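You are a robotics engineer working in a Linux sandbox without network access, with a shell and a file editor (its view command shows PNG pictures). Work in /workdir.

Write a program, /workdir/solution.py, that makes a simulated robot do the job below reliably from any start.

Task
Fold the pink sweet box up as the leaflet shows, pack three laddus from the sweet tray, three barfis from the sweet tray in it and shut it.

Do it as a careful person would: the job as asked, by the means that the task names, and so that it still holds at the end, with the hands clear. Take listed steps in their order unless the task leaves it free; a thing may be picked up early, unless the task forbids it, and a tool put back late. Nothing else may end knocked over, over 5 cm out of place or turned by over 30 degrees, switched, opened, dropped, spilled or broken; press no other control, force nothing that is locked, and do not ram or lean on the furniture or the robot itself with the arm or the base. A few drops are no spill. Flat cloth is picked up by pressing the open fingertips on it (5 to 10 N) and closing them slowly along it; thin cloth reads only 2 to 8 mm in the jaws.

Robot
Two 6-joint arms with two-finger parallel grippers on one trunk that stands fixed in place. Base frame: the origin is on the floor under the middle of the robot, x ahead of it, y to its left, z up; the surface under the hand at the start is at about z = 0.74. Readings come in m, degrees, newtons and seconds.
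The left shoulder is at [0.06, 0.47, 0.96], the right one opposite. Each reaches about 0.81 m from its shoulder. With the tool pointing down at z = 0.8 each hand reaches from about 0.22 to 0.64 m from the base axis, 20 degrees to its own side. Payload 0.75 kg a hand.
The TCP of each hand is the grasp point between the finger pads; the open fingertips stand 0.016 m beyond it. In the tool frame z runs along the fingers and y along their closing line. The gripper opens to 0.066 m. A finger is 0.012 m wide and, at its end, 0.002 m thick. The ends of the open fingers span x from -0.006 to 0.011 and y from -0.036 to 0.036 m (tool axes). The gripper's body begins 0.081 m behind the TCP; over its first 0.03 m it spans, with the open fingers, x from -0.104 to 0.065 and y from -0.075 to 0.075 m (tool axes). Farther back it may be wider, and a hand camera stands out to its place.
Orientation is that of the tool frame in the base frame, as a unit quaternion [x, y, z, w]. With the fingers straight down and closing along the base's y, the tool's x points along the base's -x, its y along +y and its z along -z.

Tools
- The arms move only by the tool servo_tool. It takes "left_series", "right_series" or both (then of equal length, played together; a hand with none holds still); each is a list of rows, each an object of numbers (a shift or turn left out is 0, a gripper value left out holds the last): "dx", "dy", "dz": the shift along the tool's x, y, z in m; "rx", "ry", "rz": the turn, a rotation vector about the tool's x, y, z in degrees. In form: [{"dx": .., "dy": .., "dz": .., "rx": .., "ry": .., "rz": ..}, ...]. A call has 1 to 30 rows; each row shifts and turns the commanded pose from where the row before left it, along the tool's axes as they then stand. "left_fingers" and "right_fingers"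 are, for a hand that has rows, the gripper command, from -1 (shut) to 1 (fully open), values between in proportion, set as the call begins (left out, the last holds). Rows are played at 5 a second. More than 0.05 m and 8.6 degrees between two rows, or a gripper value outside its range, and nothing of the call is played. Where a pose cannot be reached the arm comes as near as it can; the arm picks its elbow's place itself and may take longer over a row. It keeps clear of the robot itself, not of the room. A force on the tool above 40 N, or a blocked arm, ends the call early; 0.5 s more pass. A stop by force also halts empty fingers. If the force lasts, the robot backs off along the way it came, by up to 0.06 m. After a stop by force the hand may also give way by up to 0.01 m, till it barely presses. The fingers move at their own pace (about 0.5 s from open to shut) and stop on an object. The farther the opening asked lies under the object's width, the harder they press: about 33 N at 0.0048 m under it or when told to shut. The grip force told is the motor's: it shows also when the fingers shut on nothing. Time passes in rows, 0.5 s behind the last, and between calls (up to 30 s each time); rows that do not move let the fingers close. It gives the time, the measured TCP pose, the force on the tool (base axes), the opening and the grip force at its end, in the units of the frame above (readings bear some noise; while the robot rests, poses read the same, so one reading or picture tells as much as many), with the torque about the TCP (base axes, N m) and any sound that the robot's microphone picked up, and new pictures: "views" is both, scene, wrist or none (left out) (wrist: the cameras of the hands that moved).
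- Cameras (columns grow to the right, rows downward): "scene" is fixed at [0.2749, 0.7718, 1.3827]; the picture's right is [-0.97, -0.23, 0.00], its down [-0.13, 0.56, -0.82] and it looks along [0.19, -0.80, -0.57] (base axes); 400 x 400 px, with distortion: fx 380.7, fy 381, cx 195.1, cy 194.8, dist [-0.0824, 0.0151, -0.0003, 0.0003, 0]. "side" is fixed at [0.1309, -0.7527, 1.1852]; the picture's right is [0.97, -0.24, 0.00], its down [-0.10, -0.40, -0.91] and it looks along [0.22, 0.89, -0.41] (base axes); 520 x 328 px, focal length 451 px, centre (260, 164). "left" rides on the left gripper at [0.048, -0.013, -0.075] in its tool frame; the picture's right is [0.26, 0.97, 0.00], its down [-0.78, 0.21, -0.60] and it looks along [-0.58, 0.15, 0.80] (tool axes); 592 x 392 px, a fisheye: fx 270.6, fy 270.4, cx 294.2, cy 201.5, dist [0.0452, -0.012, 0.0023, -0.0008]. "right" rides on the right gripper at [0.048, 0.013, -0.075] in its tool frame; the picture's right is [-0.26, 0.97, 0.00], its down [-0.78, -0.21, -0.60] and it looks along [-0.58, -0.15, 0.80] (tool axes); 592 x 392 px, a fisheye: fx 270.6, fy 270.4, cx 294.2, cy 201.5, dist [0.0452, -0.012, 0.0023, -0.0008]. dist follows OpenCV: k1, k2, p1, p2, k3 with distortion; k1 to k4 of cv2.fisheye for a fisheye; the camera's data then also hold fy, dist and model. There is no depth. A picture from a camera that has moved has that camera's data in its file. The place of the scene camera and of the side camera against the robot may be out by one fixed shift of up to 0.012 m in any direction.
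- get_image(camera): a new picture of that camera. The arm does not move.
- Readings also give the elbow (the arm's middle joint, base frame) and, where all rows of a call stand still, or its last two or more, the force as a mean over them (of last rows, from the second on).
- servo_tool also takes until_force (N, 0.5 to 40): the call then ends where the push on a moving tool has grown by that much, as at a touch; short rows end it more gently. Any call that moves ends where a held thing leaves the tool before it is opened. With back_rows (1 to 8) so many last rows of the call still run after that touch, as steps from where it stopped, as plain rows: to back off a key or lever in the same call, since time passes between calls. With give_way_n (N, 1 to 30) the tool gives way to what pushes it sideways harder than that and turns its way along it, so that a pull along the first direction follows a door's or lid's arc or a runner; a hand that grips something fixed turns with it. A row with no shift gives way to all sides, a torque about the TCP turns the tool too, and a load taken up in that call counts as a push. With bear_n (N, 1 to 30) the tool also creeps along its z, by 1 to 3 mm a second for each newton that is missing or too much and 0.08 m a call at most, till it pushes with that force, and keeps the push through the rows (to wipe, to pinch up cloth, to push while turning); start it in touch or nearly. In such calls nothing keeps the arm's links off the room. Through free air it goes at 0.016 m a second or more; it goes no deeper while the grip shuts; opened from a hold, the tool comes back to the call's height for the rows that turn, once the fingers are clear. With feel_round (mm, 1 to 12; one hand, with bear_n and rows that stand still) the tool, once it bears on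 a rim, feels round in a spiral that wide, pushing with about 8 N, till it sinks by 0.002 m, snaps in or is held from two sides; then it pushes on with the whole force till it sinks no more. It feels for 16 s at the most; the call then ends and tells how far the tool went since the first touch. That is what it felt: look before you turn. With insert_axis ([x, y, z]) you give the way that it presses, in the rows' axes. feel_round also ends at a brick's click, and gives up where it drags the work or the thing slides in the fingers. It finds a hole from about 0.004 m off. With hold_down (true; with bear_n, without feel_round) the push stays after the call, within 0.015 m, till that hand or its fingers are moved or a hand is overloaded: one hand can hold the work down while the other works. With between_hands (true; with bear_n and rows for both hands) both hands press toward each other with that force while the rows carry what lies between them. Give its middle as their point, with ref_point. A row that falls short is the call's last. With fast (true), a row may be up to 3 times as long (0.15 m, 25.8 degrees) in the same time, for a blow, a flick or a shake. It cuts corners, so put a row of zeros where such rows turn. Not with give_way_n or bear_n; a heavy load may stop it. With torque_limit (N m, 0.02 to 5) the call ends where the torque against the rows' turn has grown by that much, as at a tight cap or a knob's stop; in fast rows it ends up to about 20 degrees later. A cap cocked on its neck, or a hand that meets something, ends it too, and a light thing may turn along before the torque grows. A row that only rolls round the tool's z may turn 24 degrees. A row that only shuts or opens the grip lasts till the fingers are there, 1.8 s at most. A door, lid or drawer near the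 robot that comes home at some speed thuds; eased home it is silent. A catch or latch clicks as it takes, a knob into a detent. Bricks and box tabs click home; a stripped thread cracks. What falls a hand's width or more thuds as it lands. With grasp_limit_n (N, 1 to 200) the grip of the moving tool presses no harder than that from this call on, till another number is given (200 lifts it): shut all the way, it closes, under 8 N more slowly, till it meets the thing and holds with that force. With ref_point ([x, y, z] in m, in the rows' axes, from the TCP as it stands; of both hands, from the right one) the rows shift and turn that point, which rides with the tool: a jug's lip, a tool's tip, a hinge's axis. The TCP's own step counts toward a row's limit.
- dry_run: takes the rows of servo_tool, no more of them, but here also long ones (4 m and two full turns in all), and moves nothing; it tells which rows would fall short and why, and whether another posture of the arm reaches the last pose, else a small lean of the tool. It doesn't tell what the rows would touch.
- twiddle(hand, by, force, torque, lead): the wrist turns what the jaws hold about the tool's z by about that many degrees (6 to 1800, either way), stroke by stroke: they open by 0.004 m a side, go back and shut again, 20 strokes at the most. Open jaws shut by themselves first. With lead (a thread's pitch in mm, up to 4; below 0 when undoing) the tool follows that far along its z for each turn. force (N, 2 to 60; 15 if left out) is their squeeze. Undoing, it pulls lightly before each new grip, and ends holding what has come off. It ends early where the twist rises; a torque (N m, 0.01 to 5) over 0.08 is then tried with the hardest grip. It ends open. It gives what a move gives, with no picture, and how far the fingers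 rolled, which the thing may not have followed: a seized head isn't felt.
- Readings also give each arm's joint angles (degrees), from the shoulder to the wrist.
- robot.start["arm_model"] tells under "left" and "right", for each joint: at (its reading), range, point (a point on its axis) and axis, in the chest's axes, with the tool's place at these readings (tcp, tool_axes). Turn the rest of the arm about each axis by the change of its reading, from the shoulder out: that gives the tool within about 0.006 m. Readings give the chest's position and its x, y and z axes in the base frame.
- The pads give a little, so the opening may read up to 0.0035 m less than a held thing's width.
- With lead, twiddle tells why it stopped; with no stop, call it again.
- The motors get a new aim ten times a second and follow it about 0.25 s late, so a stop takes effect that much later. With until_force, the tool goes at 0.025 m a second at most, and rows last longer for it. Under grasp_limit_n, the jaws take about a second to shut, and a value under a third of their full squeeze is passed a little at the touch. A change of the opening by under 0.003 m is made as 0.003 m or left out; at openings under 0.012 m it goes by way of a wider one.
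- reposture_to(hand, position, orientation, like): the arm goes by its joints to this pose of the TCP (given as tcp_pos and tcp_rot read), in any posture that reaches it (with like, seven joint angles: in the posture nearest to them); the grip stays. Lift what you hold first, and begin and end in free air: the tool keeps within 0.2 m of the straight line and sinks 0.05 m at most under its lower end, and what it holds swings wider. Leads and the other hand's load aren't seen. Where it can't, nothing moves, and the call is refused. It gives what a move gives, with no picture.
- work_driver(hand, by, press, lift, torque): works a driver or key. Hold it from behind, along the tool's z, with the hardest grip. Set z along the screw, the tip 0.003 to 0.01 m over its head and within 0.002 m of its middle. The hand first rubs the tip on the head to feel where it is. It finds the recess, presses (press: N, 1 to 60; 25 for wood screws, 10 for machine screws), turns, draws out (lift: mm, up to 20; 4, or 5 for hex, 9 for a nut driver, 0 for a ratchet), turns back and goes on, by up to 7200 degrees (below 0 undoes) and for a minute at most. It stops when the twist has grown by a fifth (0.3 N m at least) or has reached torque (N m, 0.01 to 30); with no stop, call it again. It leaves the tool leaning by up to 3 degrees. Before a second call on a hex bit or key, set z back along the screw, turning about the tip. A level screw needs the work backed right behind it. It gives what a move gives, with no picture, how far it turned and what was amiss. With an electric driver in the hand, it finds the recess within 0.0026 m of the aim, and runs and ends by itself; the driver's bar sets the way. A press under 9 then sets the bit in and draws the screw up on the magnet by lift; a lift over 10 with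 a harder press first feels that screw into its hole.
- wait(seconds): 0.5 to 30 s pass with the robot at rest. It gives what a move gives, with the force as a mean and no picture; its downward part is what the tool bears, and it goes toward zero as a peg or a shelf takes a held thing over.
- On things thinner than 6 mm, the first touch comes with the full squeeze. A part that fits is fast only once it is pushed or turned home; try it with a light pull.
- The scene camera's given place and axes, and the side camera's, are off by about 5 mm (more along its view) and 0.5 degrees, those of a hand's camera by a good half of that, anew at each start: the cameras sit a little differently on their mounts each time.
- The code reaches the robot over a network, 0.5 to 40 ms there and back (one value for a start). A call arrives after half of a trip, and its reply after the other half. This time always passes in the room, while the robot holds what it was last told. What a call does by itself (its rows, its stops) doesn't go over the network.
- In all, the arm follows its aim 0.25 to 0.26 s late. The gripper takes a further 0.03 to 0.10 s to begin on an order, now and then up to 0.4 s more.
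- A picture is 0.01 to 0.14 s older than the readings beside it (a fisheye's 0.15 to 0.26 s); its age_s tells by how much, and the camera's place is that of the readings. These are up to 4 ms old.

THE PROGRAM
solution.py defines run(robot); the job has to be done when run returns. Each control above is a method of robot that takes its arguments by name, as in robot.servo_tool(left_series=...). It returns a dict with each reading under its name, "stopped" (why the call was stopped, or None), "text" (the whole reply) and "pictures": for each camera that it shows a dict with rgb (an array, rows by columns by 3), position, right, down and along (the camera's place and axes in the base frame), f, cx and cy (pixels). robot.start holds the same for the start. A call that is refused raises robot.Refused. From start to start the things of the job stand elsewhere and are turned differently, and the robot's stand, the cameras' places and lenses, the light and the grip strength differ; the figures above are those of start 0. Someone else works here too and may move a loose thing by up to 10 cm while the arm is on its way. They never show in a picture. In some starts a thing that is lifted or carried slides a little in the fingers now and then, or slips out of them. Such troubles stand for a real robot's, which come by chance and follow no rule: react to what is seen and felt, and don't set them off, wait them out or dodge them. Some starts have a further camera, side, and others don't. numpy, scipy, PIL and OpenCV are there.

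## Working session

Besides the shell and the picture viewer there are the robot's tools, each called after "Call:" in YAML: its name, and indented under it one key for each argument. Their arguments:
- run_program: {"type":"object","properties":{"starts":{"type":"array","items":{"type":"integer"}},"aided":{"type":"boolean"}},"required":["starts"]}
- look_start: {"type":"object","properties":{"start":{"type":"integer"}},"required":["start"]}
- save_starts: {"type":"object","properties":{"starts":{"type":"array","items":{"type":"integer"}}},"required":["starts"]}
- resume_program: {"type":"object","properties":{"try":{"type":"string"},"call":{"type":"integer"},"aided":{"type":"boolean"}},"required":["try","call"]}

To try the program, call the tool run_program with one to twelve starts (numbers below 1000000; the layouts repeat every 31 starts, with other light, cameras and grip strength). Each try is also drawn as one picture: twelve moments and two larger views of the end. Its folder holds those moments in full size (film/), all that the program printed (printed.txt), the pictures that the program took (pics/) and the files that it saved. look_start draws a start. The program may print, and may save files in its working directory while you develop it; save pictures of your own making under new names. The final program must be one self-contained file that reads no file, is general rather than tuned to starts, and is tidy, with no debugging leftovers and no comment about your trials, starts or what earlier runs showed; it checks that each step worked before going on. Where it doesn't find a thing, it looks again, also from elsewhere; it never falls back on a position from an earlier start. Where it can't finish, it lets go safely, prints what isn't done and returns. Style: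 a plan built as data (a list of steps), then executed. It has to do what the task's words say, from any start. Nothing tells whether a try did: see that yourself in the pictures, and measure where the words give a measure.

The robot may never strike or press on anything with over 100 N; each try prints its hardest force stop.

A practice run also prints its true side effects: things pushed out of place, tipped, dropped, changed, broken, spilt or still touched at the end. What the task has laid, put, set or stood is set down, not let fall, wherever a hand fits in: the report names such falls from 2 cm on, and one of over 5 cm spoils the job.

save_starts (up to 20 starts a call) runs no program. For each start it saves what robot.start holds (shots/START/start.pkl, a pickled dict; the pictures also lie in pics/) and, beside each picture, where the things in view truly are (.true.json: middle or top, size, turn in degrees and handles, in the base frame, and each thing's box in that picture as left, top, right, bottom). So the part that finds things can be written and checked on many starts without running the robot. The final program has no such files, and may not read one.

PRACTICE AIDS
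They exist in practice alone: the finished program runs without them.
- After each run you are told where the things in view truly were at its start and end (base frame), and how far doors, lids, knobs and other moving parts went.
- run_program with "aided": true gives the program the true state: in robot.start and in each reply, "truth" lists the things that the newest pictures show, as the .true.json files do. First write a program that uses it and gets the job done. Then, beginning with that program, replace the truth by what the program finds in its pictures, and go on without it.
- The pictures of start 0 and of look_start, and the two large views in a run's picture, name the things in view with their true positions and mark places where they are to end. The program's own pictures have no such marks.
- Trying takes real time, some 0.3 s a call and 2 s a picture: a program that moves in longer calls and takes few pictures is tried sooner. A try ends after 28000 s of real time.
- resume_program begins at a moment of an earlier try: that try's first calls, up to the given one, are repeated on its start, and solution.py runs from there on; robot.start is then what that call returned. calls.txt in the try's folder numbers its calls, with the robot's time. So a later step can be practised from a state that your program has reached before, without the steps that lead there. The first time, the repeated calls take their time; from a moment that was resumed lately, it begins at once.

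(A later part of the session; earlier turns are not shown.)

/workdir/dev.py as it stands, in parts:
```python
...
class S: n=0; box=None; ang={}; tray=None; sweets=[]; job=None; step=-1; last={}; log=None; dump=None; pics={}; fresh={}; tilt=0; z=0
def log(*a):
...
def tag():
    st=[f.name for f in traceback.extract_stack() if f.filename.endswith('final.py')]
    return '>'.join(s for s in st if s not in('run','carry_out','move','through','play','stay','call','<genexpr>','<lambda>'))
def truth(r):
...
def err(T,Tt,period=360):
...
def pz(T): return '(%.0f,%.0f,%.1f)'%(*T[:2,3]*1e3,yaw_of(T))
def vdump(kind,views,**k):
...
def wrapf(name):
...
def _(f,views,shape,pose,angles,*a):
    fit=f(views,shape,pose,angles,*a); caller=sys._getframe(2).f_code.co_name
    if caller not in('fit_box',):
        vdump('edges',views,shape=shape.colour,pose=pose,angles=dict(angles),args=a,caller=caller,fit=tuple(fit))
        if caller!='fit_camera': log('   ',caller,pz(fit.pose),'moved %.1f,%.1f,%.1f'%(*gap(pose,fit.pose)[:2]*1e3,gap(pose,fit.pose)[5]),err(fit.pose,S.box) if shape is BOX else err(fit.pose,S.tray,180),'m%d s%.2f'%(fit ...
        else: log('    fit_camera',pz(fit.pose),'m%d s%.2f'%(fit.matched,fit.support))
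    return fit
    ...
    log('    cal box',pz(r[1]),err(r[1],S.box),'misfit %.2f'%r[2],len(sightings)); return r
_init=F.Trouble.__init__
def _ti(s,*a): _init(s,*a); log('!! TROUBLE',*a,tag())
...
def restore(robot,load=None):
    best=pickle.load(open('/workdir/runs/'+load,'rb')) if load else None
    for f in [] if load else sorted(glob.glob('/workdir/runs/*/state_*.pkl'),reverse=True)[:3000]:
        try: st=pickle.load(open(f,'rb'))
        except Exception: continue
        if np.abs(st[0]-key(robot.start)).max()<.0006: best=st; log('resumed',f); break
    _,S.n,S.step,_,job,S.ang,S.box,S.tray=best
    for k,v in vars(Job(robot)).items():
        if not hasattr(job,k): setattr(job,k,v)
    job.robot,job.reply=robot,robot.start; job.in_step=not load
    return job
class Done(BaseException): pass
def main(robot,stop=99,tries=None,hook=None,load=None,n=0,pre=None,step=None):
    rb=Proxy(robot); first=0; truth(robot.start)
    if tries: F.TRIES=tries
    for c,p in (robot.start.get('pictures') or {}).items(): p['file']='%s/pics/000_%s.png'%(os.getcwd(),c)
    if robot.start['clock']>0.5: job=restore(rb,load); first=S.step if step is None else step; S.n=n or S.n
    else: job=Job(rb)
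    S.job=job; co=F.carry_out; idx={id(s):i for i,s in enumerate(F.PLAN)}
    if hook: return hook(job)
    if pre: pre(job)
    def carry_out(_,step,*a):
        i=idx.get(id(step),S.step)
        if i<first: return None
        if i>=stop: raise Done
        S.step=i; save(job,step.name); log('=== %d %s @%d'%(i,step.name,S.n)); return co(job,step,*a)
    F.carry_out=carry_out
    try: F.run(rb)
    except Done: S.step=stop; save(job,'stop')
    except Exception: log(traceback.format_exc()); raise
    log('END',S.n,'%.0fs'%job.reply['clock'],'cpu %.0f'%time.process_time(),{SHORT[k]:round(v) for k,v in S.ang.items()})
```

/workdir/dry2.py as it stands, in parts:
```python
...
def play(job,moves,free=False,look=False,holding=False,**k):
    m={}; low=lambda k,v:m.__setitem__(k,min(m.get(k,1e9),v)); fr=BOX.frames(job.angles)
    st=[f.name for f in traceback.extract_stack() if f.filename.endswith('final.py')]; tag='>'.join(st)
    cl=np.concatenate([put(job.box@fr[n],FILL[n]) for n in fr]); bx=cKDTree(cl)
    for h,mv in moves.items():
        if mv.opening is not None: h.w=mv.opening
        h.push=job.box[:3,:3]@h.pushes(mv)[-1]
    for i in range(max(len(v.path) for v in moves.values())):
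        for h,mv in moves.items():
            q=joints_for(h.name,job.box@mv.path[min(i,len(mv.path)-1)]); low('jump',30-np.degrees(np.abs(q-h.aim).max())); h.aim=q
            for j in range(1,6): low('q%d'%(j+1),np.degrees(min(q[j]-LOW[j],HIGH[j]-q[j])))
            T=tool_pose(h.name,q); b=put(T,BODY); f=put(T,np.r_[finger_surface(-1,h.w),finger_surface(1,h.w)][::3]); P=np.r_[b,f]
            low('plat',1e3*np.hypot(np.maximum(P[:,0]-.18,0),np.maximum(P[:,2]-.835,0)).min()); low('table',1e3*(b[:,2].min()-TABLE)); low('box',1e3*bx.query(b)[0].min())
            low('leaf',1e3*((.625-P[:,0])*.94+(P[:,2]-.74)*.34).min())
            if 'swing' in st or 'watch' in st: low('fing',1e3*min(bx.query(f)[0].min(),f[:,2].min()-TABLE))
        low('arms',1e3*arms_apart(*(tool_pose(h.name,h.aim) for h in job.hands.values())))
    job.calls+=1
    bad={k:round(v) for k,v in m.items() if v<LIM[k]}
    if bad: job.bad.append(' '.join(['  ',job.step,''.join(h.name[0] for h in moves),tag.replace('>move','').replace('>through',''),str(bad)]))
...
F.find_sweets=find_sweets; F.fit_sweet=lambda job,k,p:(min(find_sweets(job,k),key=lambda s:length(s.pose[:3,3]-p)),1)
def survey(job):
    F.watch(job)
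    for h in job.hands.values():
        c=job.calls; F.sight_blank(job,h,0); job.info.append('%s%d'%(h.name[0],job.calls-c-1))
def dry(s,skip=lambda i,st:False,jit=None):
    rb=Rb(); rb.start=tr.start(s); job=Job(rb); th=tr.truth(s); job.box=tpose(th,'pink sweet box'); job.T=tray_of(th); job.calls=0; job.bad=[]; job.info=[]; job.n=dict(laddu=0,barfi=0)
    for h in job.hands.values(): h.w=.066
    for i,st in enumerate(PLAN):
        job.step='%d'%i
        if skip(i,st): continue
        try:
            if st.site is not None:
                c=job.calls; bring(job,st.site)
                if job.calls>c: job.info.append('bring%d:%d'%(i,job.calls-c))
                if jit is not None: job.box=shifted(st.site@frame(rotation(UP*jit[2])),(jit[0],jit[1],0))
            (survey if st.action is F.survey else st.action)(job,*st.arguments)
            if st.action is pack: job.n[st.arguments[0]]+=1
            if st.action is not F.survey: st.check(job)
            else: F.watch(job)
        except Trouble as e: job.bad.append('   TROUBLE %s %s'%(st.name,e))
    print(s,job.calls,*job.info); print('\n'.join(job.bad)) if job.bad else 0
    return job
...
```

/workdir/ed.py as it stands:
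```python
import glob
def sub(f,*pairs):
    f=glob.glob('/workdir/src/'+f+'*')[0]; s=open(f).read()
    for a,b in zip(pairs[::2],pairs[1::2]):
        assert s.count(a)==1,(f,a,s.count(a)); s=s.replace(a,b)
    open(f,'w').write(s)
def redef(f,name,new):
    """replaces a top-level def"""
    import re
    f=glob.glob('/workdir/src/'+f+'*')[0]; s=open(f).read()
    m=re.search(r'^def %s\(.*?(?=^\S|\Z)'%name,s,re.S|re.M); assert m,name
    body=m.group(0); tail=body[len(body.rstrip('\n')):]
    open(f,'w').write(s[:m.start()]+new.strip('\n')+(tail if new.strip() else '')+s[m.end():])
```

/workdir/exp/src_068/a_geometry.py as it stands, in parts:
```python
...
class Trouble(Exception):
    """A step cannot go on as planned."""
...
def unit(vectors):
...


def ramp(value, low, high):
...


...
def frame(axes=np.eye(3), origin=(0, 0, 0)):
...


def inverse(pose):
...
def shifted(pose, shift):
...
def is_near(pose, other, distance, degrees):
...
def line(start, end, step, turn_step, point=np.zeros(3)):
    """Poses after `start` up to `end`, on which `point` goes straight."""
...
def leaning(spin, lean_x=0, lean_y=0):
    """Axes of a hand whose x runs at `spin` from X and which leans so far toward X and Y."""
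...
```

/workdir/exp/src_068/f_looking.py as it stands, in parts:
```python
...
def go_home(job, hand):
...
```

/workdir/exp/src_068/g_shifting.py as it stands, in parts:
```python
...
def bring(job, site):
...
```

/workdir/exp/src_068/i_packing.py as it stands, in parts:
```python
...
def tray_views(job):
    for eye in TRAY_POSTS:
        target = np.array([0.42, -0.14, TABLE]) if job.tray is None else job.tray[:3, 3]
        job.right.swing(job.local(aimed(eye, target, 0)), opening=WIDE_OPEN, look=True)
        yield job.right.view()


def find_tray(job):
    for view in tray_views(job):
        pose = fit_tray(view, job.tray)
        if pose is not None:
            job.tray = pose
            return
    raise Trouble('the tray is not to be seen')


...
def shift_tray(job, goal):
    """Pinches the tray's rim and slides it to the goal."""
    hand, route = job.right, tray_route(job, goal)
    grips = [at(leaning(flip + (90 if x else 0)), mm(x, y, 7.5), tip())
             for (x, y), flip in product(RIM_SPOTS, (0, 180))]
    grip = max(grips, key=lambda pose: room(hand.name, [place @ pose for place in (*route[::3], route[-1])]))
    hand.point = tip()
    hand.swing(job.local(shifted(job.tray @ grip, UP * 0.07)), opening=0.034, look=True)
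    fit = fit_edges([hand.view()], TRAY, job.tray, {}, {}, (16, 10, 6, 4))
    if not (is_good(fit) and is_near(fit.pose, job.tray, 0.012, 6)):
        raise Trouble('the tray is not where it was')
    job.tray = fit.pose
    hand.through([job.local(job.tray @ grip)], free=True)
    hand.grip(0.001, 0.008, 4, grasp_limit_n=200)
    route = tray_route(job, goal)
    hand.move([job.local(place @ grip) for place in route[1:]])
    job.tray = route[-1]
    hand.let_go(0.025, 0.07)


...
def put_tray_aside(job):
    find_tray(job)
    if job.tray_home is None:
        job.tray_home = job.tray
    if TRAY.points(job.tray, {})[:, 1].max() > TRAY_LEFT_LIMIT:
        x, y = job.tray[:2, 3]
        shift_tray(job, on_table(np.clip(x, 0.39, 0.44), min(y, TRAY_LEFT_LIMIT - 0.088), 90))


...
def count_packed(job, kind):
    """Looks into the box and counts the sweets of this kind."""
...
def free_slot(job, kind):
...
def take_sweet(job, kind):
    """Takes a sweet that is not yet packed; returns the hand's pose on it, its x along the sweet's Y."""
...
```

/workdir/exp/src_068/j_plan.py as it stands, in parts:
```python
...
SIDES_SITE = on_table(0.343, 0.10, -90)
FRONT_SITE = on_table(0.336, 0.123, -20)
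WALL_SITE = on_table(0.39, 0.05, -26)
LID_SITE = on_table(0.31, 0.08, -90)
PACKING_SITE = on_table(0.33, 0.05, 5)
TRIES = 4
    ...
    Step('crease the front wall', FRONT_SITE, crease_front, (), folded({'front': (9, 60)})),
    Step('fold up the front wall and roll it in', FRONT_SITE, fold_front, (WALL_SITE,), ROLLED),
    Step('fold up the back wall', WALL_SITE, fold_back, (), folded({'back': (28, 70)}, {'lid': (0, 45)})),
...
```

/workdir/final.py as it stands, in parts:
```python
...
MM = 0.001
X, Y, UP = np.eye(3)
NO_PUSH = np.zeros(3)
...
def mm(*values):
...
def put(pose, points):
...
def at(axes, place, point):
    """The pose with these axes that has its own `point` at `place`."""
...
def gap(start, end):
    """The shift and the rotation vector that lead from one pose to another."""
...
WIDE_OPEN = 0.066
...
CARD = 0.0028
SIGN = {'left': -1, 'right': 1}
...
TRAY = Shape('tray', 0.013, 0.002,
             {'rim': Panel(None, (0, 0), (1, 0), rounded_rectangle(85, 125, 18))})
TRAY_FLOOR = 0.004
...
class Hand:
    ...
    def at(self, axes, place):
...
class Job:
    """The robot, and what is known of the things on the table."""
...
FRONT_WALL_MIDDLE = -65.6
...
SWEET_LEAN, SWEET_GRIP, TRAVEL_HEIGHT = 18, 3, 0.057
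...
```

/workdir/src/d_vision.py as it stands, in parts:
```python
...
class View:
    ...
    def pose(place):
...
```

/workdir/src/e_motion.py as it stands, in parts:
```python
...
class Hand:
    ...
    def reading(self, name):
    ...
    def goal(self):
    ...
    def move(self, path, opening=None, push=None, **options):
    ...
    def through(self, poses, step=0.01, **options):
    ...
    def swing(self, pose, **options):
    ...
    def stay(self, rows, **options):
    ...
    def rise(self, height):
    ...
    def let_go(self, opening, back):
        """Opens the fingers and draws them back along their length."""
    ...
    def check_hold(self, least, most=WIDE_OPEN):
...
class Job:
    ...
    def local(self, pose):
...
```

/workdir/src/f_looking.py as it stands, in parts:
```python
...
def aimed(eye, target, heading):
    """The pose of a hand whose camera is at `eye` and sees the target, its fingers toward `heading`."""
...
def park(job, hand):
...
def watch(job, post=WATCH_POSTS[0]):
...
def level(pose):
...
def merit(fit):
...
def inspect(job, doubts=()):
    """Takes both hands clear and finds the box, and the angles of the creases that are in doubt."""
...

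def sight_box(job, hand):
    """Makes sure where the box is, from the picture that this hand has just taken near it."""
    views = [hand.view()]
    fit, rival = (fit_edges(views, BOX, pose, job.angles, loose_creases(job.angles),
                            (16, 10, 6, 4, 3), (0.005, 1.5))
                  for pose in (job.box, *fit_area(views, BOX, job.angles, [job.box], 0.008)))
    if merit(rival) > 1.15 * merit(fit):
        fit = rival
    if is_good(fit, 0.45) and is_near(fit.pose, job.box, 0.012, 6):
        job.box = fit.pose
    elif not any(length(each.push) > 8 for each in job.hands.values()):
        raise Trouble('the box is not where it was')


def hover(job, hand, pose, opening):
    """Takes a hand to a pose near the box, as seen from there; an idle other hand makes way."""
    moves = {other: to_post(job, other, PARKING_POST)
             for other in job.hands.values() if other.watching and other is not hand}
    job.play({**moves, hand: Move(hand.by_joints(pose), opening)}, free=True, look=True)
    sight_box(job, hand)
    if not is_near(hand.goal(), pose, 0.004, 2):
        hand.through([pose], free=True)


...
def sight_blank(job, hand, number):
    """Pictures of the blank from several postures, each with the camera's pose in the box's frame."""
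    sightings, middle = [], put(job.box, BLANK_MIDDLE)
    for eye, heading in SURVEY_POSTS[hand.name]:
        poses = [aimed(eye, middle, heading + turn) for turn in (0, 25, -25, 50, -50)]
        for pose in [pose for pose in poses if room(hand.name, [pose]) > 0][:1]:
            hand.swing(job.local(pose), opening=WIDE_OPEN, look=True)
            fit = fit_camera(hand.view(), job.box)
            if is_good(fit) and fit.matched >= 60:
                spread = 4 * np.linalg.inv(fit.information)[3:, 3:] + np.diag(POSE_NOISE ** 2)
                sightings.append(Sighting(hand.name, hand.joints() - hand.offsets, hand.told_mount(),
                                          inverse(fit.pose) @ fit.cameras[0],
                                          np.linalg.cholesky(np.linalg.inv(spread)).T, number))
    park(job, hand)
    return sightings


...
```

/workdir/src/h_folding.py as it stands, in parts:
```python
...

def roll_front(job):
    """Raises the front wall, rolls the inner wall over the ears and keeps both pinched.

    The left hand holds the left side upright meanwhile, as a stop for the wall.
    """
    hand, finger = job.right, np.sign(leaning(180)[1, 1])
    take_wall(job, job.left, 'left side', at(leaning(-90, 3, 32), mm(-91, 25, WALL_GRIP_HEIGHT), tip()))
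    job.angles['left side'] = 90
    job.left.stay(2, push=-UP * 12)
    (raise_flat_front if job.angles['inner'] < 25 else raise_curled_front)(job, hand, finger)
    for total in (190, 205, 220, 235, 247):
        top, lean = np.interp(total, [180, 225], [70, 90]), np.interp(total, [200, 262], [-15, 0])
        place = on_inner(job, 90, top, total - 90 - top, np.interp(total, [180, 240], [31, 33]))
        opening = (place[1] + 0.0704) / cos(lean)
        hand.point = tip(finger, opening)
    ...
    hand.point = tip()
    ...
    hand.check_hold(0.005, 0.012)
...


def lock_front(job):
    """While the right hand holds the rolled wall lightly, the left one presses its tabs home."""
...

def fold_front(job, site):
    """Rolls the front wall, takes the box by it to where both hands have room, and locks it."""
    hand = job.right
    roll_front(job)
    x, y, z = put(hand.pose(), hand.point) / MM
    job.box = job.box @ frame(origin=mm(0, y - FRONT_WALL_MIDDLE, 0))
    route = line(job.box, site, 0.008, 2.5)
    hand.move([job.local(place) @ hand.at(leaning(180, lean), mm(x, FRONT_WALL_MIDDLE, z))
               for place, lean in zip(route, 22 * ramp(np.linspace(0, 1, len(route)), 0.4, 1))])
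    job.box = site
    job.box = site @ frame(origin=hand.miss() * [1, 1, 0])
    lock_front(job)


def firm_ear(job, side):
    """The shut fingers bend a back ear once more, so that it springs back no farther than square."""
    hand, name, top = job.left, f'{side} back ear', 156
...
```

```bash
cd /workdir; cat > x3.py <<'E'
from ed import *
sub('h','''    job.left.stay(2, push=-UP * 12)
    (raise_flat_front if job.angles['inner'] < 25 else raise_curled_front)(job, hand, finger)
''','''    job.left.stay(2, push=-UP * 12)
    held = job.box @ job.left.pose()
    (raise_flat_front if job.angles['inner'] < 25 else raise_curled_front)(job, hand, finger)
    follow_box(job, job.left, job.local(held))
''','''def roll_front(job):''','''def follow_box(job, hand, hold):
    """Takes the box's place from a hand that holds it in this pose."""
    job.box = level(job.box @ hand.pose() @ inverse(hold))


def roll_front(job):''')
redef('h','fold_front','''
def fold_front(job, site):
    """Rolls the front wall, takes the box by it to where both hands have room, and locks it."""
    hand = job.right
    roll_front(job)
    x, y, z = put(hand.pose(), hand.point) / MM
    job.box = job.box @ frame(origin=mm(0, y - FRONT_WALL_MIDDLE, 0))
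    route = [job.local(place) for place in line(job.box, site, 0.008, 2.5)]
    leans, friction = 22 * ramp(np.linspace(0, 1, len(route)), 0.4, 1), 2.5 * unit(route[-1][:3, 3])
    hand.move([place @ hand.at(leaning(180, lean), mm(x, FRONT_WALL_MIDDLE, z))
               for place, lean in zip(route, leans)], push=[friction] * len(route))
    hand.stay(1, push=NO_PUSH)
    job.box = site
    follow_box(job, hand, hand.goal())
    lock_front(job)
''')
sub('i','''    job.tray = fit.pose
    hand.through''','''    job.tray = fit.pose
    if job.tray_home is None:
        job.tray_home = job.tray
    hand.through''',
'''    find_tray(job)
    go_home(job, job.right)
    return TRAY.points''','''    find_tray(job)
    return TRAY.points''',
'''    if job.tray_home is None:
        job.tray_home = job.tray
    if TRAY.points''','''    if TRAY.points''',
'''    find_tray(job)
    go_home(job, job.right)
    return is_near(job.tray,''','''    if job.tray_home is None:
        return True
    find_tray(job)
    return is_near(job.tray,''',
'''        job.right.swing(job.local(aimed(eye, target, 0)), opening=WIDE_OPEN, look=True)
''','''        approach(job, job.right, job.local(aimed(eye, target, 0)), WIDE_OPEN)
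''')
sub('f','''def hover(job, hand, pose, opening):
    """Takes a hand to a pose near the box, as seen from there; an idle other hand makes way."""
''','''def approach(job, hand, pose, opening):
    """Takes a hand to a pose and looks from there; the other one, if it is idle, makes way."""
''','''    sight_box(job, hand)
    if not is_near''','''

def hover(job, hand, pose, opening):
    """Takes a hand to a pose near the box, as the box is seen from there."""
    approach(job, hand, pose, opening)
    sight_box(job, hand)
    if not is_near''','''            hand.swing(job.local(pose), opening=WIDE_OPEN, look=True)
''','''            approach(job, hand, job.local(pose), WIDE_OPEN)
''')
redef('i','pack','''
def set_down(hand, pose, width):
    above = pose.copy()
    above[2, 3] = hand.goal()[2, 3]
    hand.through([above, pose], holding=True)
    hand.stay(3, opening=width + 0.009)
    hand.rise(0.07)


def pack(job, kind):
    """Carries a sweet into the box; if anything is amiss on the way, it goes back to the tray."""
    hand = job.right
    grasp = take_sweet(job, kind)
    width, source = hand.reading('opening'), job.box @ hand.goal()
    place = shifted(grasp, np.r_[free_slot(job, kind), CARD])
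    try:
        hand.through([shifted(hand.goal(), UP * (TRAVEL_HEIGHT - TRAY_FLOOR)),
                      shifted(place, UP * (TRAVEL_HEIGHT - CARD))],
                     0.018, free=True, holding=True, look=True)
        hand.check_hold(0.7 * width)
        sight_box(job, hand)
        set_down(hand, place, width)
    except Trouble:
        if abs(hand.reading('opening') - width) < 0.006:
            hand.move([hand.pose()])
            hand.rise(job.local(source)[2, 3] + TRAVEL_HEIGHT - TRAY_FLOOR - hand.pose()[2, 3])
            set_down(hand, job.local(source), width)
        raise
''')
s=open('src/j_plan.py').read()
s=s[:s.index('Step = ')]+'''# A step brings the box to its site, acts, measures the creases that are then in doubt, and checks.
Step = namedtuple('Step', 'name site action arguments check doubts', defaults=((),))


def folding(name, site, action, arguments, wanted, doubts=(), known=()):
    """A step after which each crease in `wanted` must be folded between (least, most).

    Once they are, the creases in `known` can only stand at the angles given there.
    """
    def check(job):
        done = all(least <= job.angles[name] <= most for name, (least, most) in wanted.items())
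        job.angles.update(known if done else {})
        return done

    alone = [{crease: (-50 if 'ear' in crease else 0, 110)} for crease in wanted
             if not any(crease in doubt for doubt in doubts)]
    return Step(name, site, action, arguments, check, (*alone, *doubts))


def surveyed(rounds):
    return lambda job: len({sighting.round for sighting in job.sightings}) >= rounds


def holds(kind, count):
    return lambda job: count_packed(job, kind) >= count


def side_step(side, *arguments):
    return folding(f'fold up the {side} side', SIDES_SITE, fold_side, (side, *arguments),
                   {f'{side} side': (62, 100)},
                   [{f'{side} {end} ear': (-30, 0)} for end in ('front', 'back')])


def ear_step(side, end, *arguments):
    return folding(f'fold in the {side} {end} ear', SIDES_SITE, fold_ear, (side, end, *arguments),
                   {f'{side} {end} ear': (68, 110)}, [{f'{side} side': (50, 100)}])


LOCKED_FRONT = {'front': 89.5, 'top': 88, 'inner': 92, 'left side': 89, 'right side': 89,
                'left front ear': 89.5, 'right front ear': 89.5}
BACK_EARS = [{f'{side} back ear': (30, 110)} for side in SIGN]
TRAY_BACK = Step('put the tray back', None, put_tray_back, (), tray_is_home)
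PLAN = [
    Step('find the blank', None, survey, (), surveyed(1)),
    Step('put the tray aside', None, put_tray_aside, (), tray_is_aside),
    Step('lay the blank ready', SIDES_SITE, survey, (), surveyed(2)),
    side_step('left', (45, 0), (-90, 28, 0)),
    side_step('right', (-52, 0), (-90, -26, 0)),
    ear_step('right', 'front', (-39, 49), (-83, -22, 2), (15, 15), (15, 1), 84, 38),
    ear_step('right', 'back', (-38, -33), (-40, -22, 2), (23, -4), (28, 2), 72, 34),
    ear_step('left', 'front', (40, 25), (-150, 21, 8), (-14, 14), (-14, 4), 83, 38),
    ear_step('left', 'back', (40, -21), (-140, 16, -9), (-15, -1), (-23, 10), 66, 34),
    *(folding(f'square the {side} side', SIDES_SITE, square_side, (side,),
              {f'{side} side': (77, 100)}) for side in SIGN),
    folding('crease the front wall', FRONT_SITE, crease_front, (), {'front': (9, 60)}),
    folding('fold up the front wall and roll it in', FRONT_SITE, fold_front, (WALL_SITE,),
            {'front': (76, 100), 'inner': (78, 120)},
            [{'front': (10, 90), 'top': (0, 80), 'inner': (0, 100)}, *BACK_EARS], LOCKED_FRONT),
    folding('fold up the back wall', WALL_SITE, fold_back, (),
            {'back': (28, 70)}, [{'lid': (0, 45)}, *BACK_EARS]),
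    folding("fold the lid's flaps", LID_SITE, fold_flaps, (),
            {'left wing': (80, 120), 'right wing': (80, 120), 'tuck': (30, 90)},
            [{'back': (25, 70)}, {'lid': (20, 70)}]),
    *(Step(f'pack {kind} number {count}', PACKING_SITE, pack, (kind,), holds(kind, count))
      for kind in KINDS for count in (1, 2, 3)),
    folding('shut the box', PACKING_SITE, shut_lid, (), {'back': (78, 100), 'lid': (82, 105)}),
    TRAY_BACK,
]


def stand_back(job):
    """Lets go of everything and draws both hands up out of the work."""
    for hand in job.hands.values():
        for _ in range(2):
            try:
                hand.move([hand.pose()] * 2, push=[NO_PUSH] * 2)
                if hand.pose()[2, 3] < 0.2:
                    opening = hand.reading('opening')
                    wider = np.clip(opening + 0.012, 0.05, WIDE_OPEN)
                    hand.let_go(wider if opening > 0.0008 else 0, 0.06)
                break
            except (Trouble, job.robot.Refused):
                continue


def attempt(job, action, *arguments):
    """Runs an action; on trouble the hands stand back and the trouble is returned."""
    try:
        action(job, *arguments)
    except (Trouble, job.robot.Refused) as trouble:
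        stand_back(job)
        return trouble
    return None


def perform(job, step):
    if step.site is not None:
        bring(job, step.site)
    step.action(job, *step.arguments)


def verify(job, step, troubled):
    if job.sightings and (step.doubts or troubled):
        inspect(job, step.doubts)
    if not step.check(job):
        raise Trouble('it does not look right afterwards')


def carry_out(job, step):
    """Tries a step till its check holds; returns what stood in the way, or None."""
    for _ in range(TRIES):
        trouble = attempt(job, perform, step)
        fault = attempt(job, verify, step, trouble is not None)
        if fault is None:
            return None
    return trouble or fault


def run(robot):
    job = Job(robot)
    for index, step in enumerate(PLAN):
        trouble = carry_out(job, step)
        if trouble is not None:
            undone = PLAN[index:]
            if step is not TRAY_BACK and carry_out(job, TRAY_BACK) is None:
                undone.remove(TRAY_BACK)
            print(f'Could not {step.name}: {trouble}.')
            print('Not done:', '; '.join(later.name for later in undone))
            return
    print('The box is folded, packed and shut.')
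'''
open('src/j_plan.py','w').write(s)
E
python x3.py; ./build
python - <<'E'
s=open('/workdir/dry2.py').read()
s=s.replace("if st.action is not F.survey: st.check(job)\n            else: F.watch(job)","if st.doubts: F.watch(job)\n            elif st.action is not F.survey: st.check(job)")
s=s.replace("h.w=mv.opening\n","h.w=mv.opening\n        h.watching=False\n").replace("if 'swing' in st or 'watch' in st:","if {'swing','watch','approach','park'}&set(st):").replace("def survey(job):\n    F.watch(job)","def survey(job):\n    F.park(job,job.right)")
open('/workdir/dry2.py','w').write(s)
s=open('/workdir/dev.py').read()
s=s.replace("('run','carry_out',","('run','attempt','perform','verify','carry_out',").replace("'<lambda>'))","'<lambda>','approach','<listcomp>'))")
s=s.replace("_init=F.Trouble","""@wrapf('follow_box')
def _(f,job,hand,hold):
    b=job.box; f(job,hand,hold); log('    follow_box',err(b,S.box),'->',err(job.box,S.box))
@wrapf('sight_box')
def _(f,job,hand):
    b=job.box; S.fits=[]
    try: f(job,hand)
    finally: log('    sight_box',pz(job.box),'moved %.1f,%.1f,%.1f'%(*gap(b,job.box)[:2]*1e3,gap(b,job.box)[5]),err(job.box,S.box),*['m%d s%.2f'%(x.matched,x.support) for x in S.fits[:1 if abs(F.merit(S.fits[1])/(F.merit(S.fits[0])+1e-9)-1)<.15 else 2]])
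_init=F.Trouble""")
s=s.replace("    if caller not in('fit_box',):\n","    if caller=='<genexpr>':\n        S.fits.append(fit)\n        if len(S.fits)==1: vdump('edges',views,shape=shape.colour,pose=pose,angles=dict(angles),args=a,caller='sight_box',fit=tuple(fit))\n    elif caller not in('fit_box',):\n")
s=s.replace("    job.robot,job.reply=robot,robot.start; job.in_step","    for h in job.hands.values(): h.watching=getattr(h,'watching',True)\n    job.robot,job.reply=robot,robot.start; job.in_step")
s=s.replace("        if i<first: return None","        if i<first: return None\n        if i==len(F.PLAN)-1 and S.step<i-1 and abort: raise Done").replace("pre=None,step=None)","pre=None,step=None,abort=True)")
open('/workdir/dev.py','w').write(s)
E
time python dry2.py 0; python dry2.py 1 | head -3
```

```text
0 348 l5 r5 bring2:10 l5 r5 bring11:7 bring14:7 bring15:7
   15 l bring>shift_box>take_wall {'plat': 10}
   15 l bring>shift_box {'box': 1}
   21 l shut_lid {'box': 1}
1 360 l5 r5 bring2:10 l5 r5 bring11:7 bring14:7 bring15:7
   15 l bring>shift_box>take_wall {'plat': 10}
   15 l bring>shift_box {'box': 1}
real	0m10.603s
user	0m10.552s
sys	0m0.100s
```

```bash
cd /workdir; ./stub "tries=3"
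```

```text
(no output)
```

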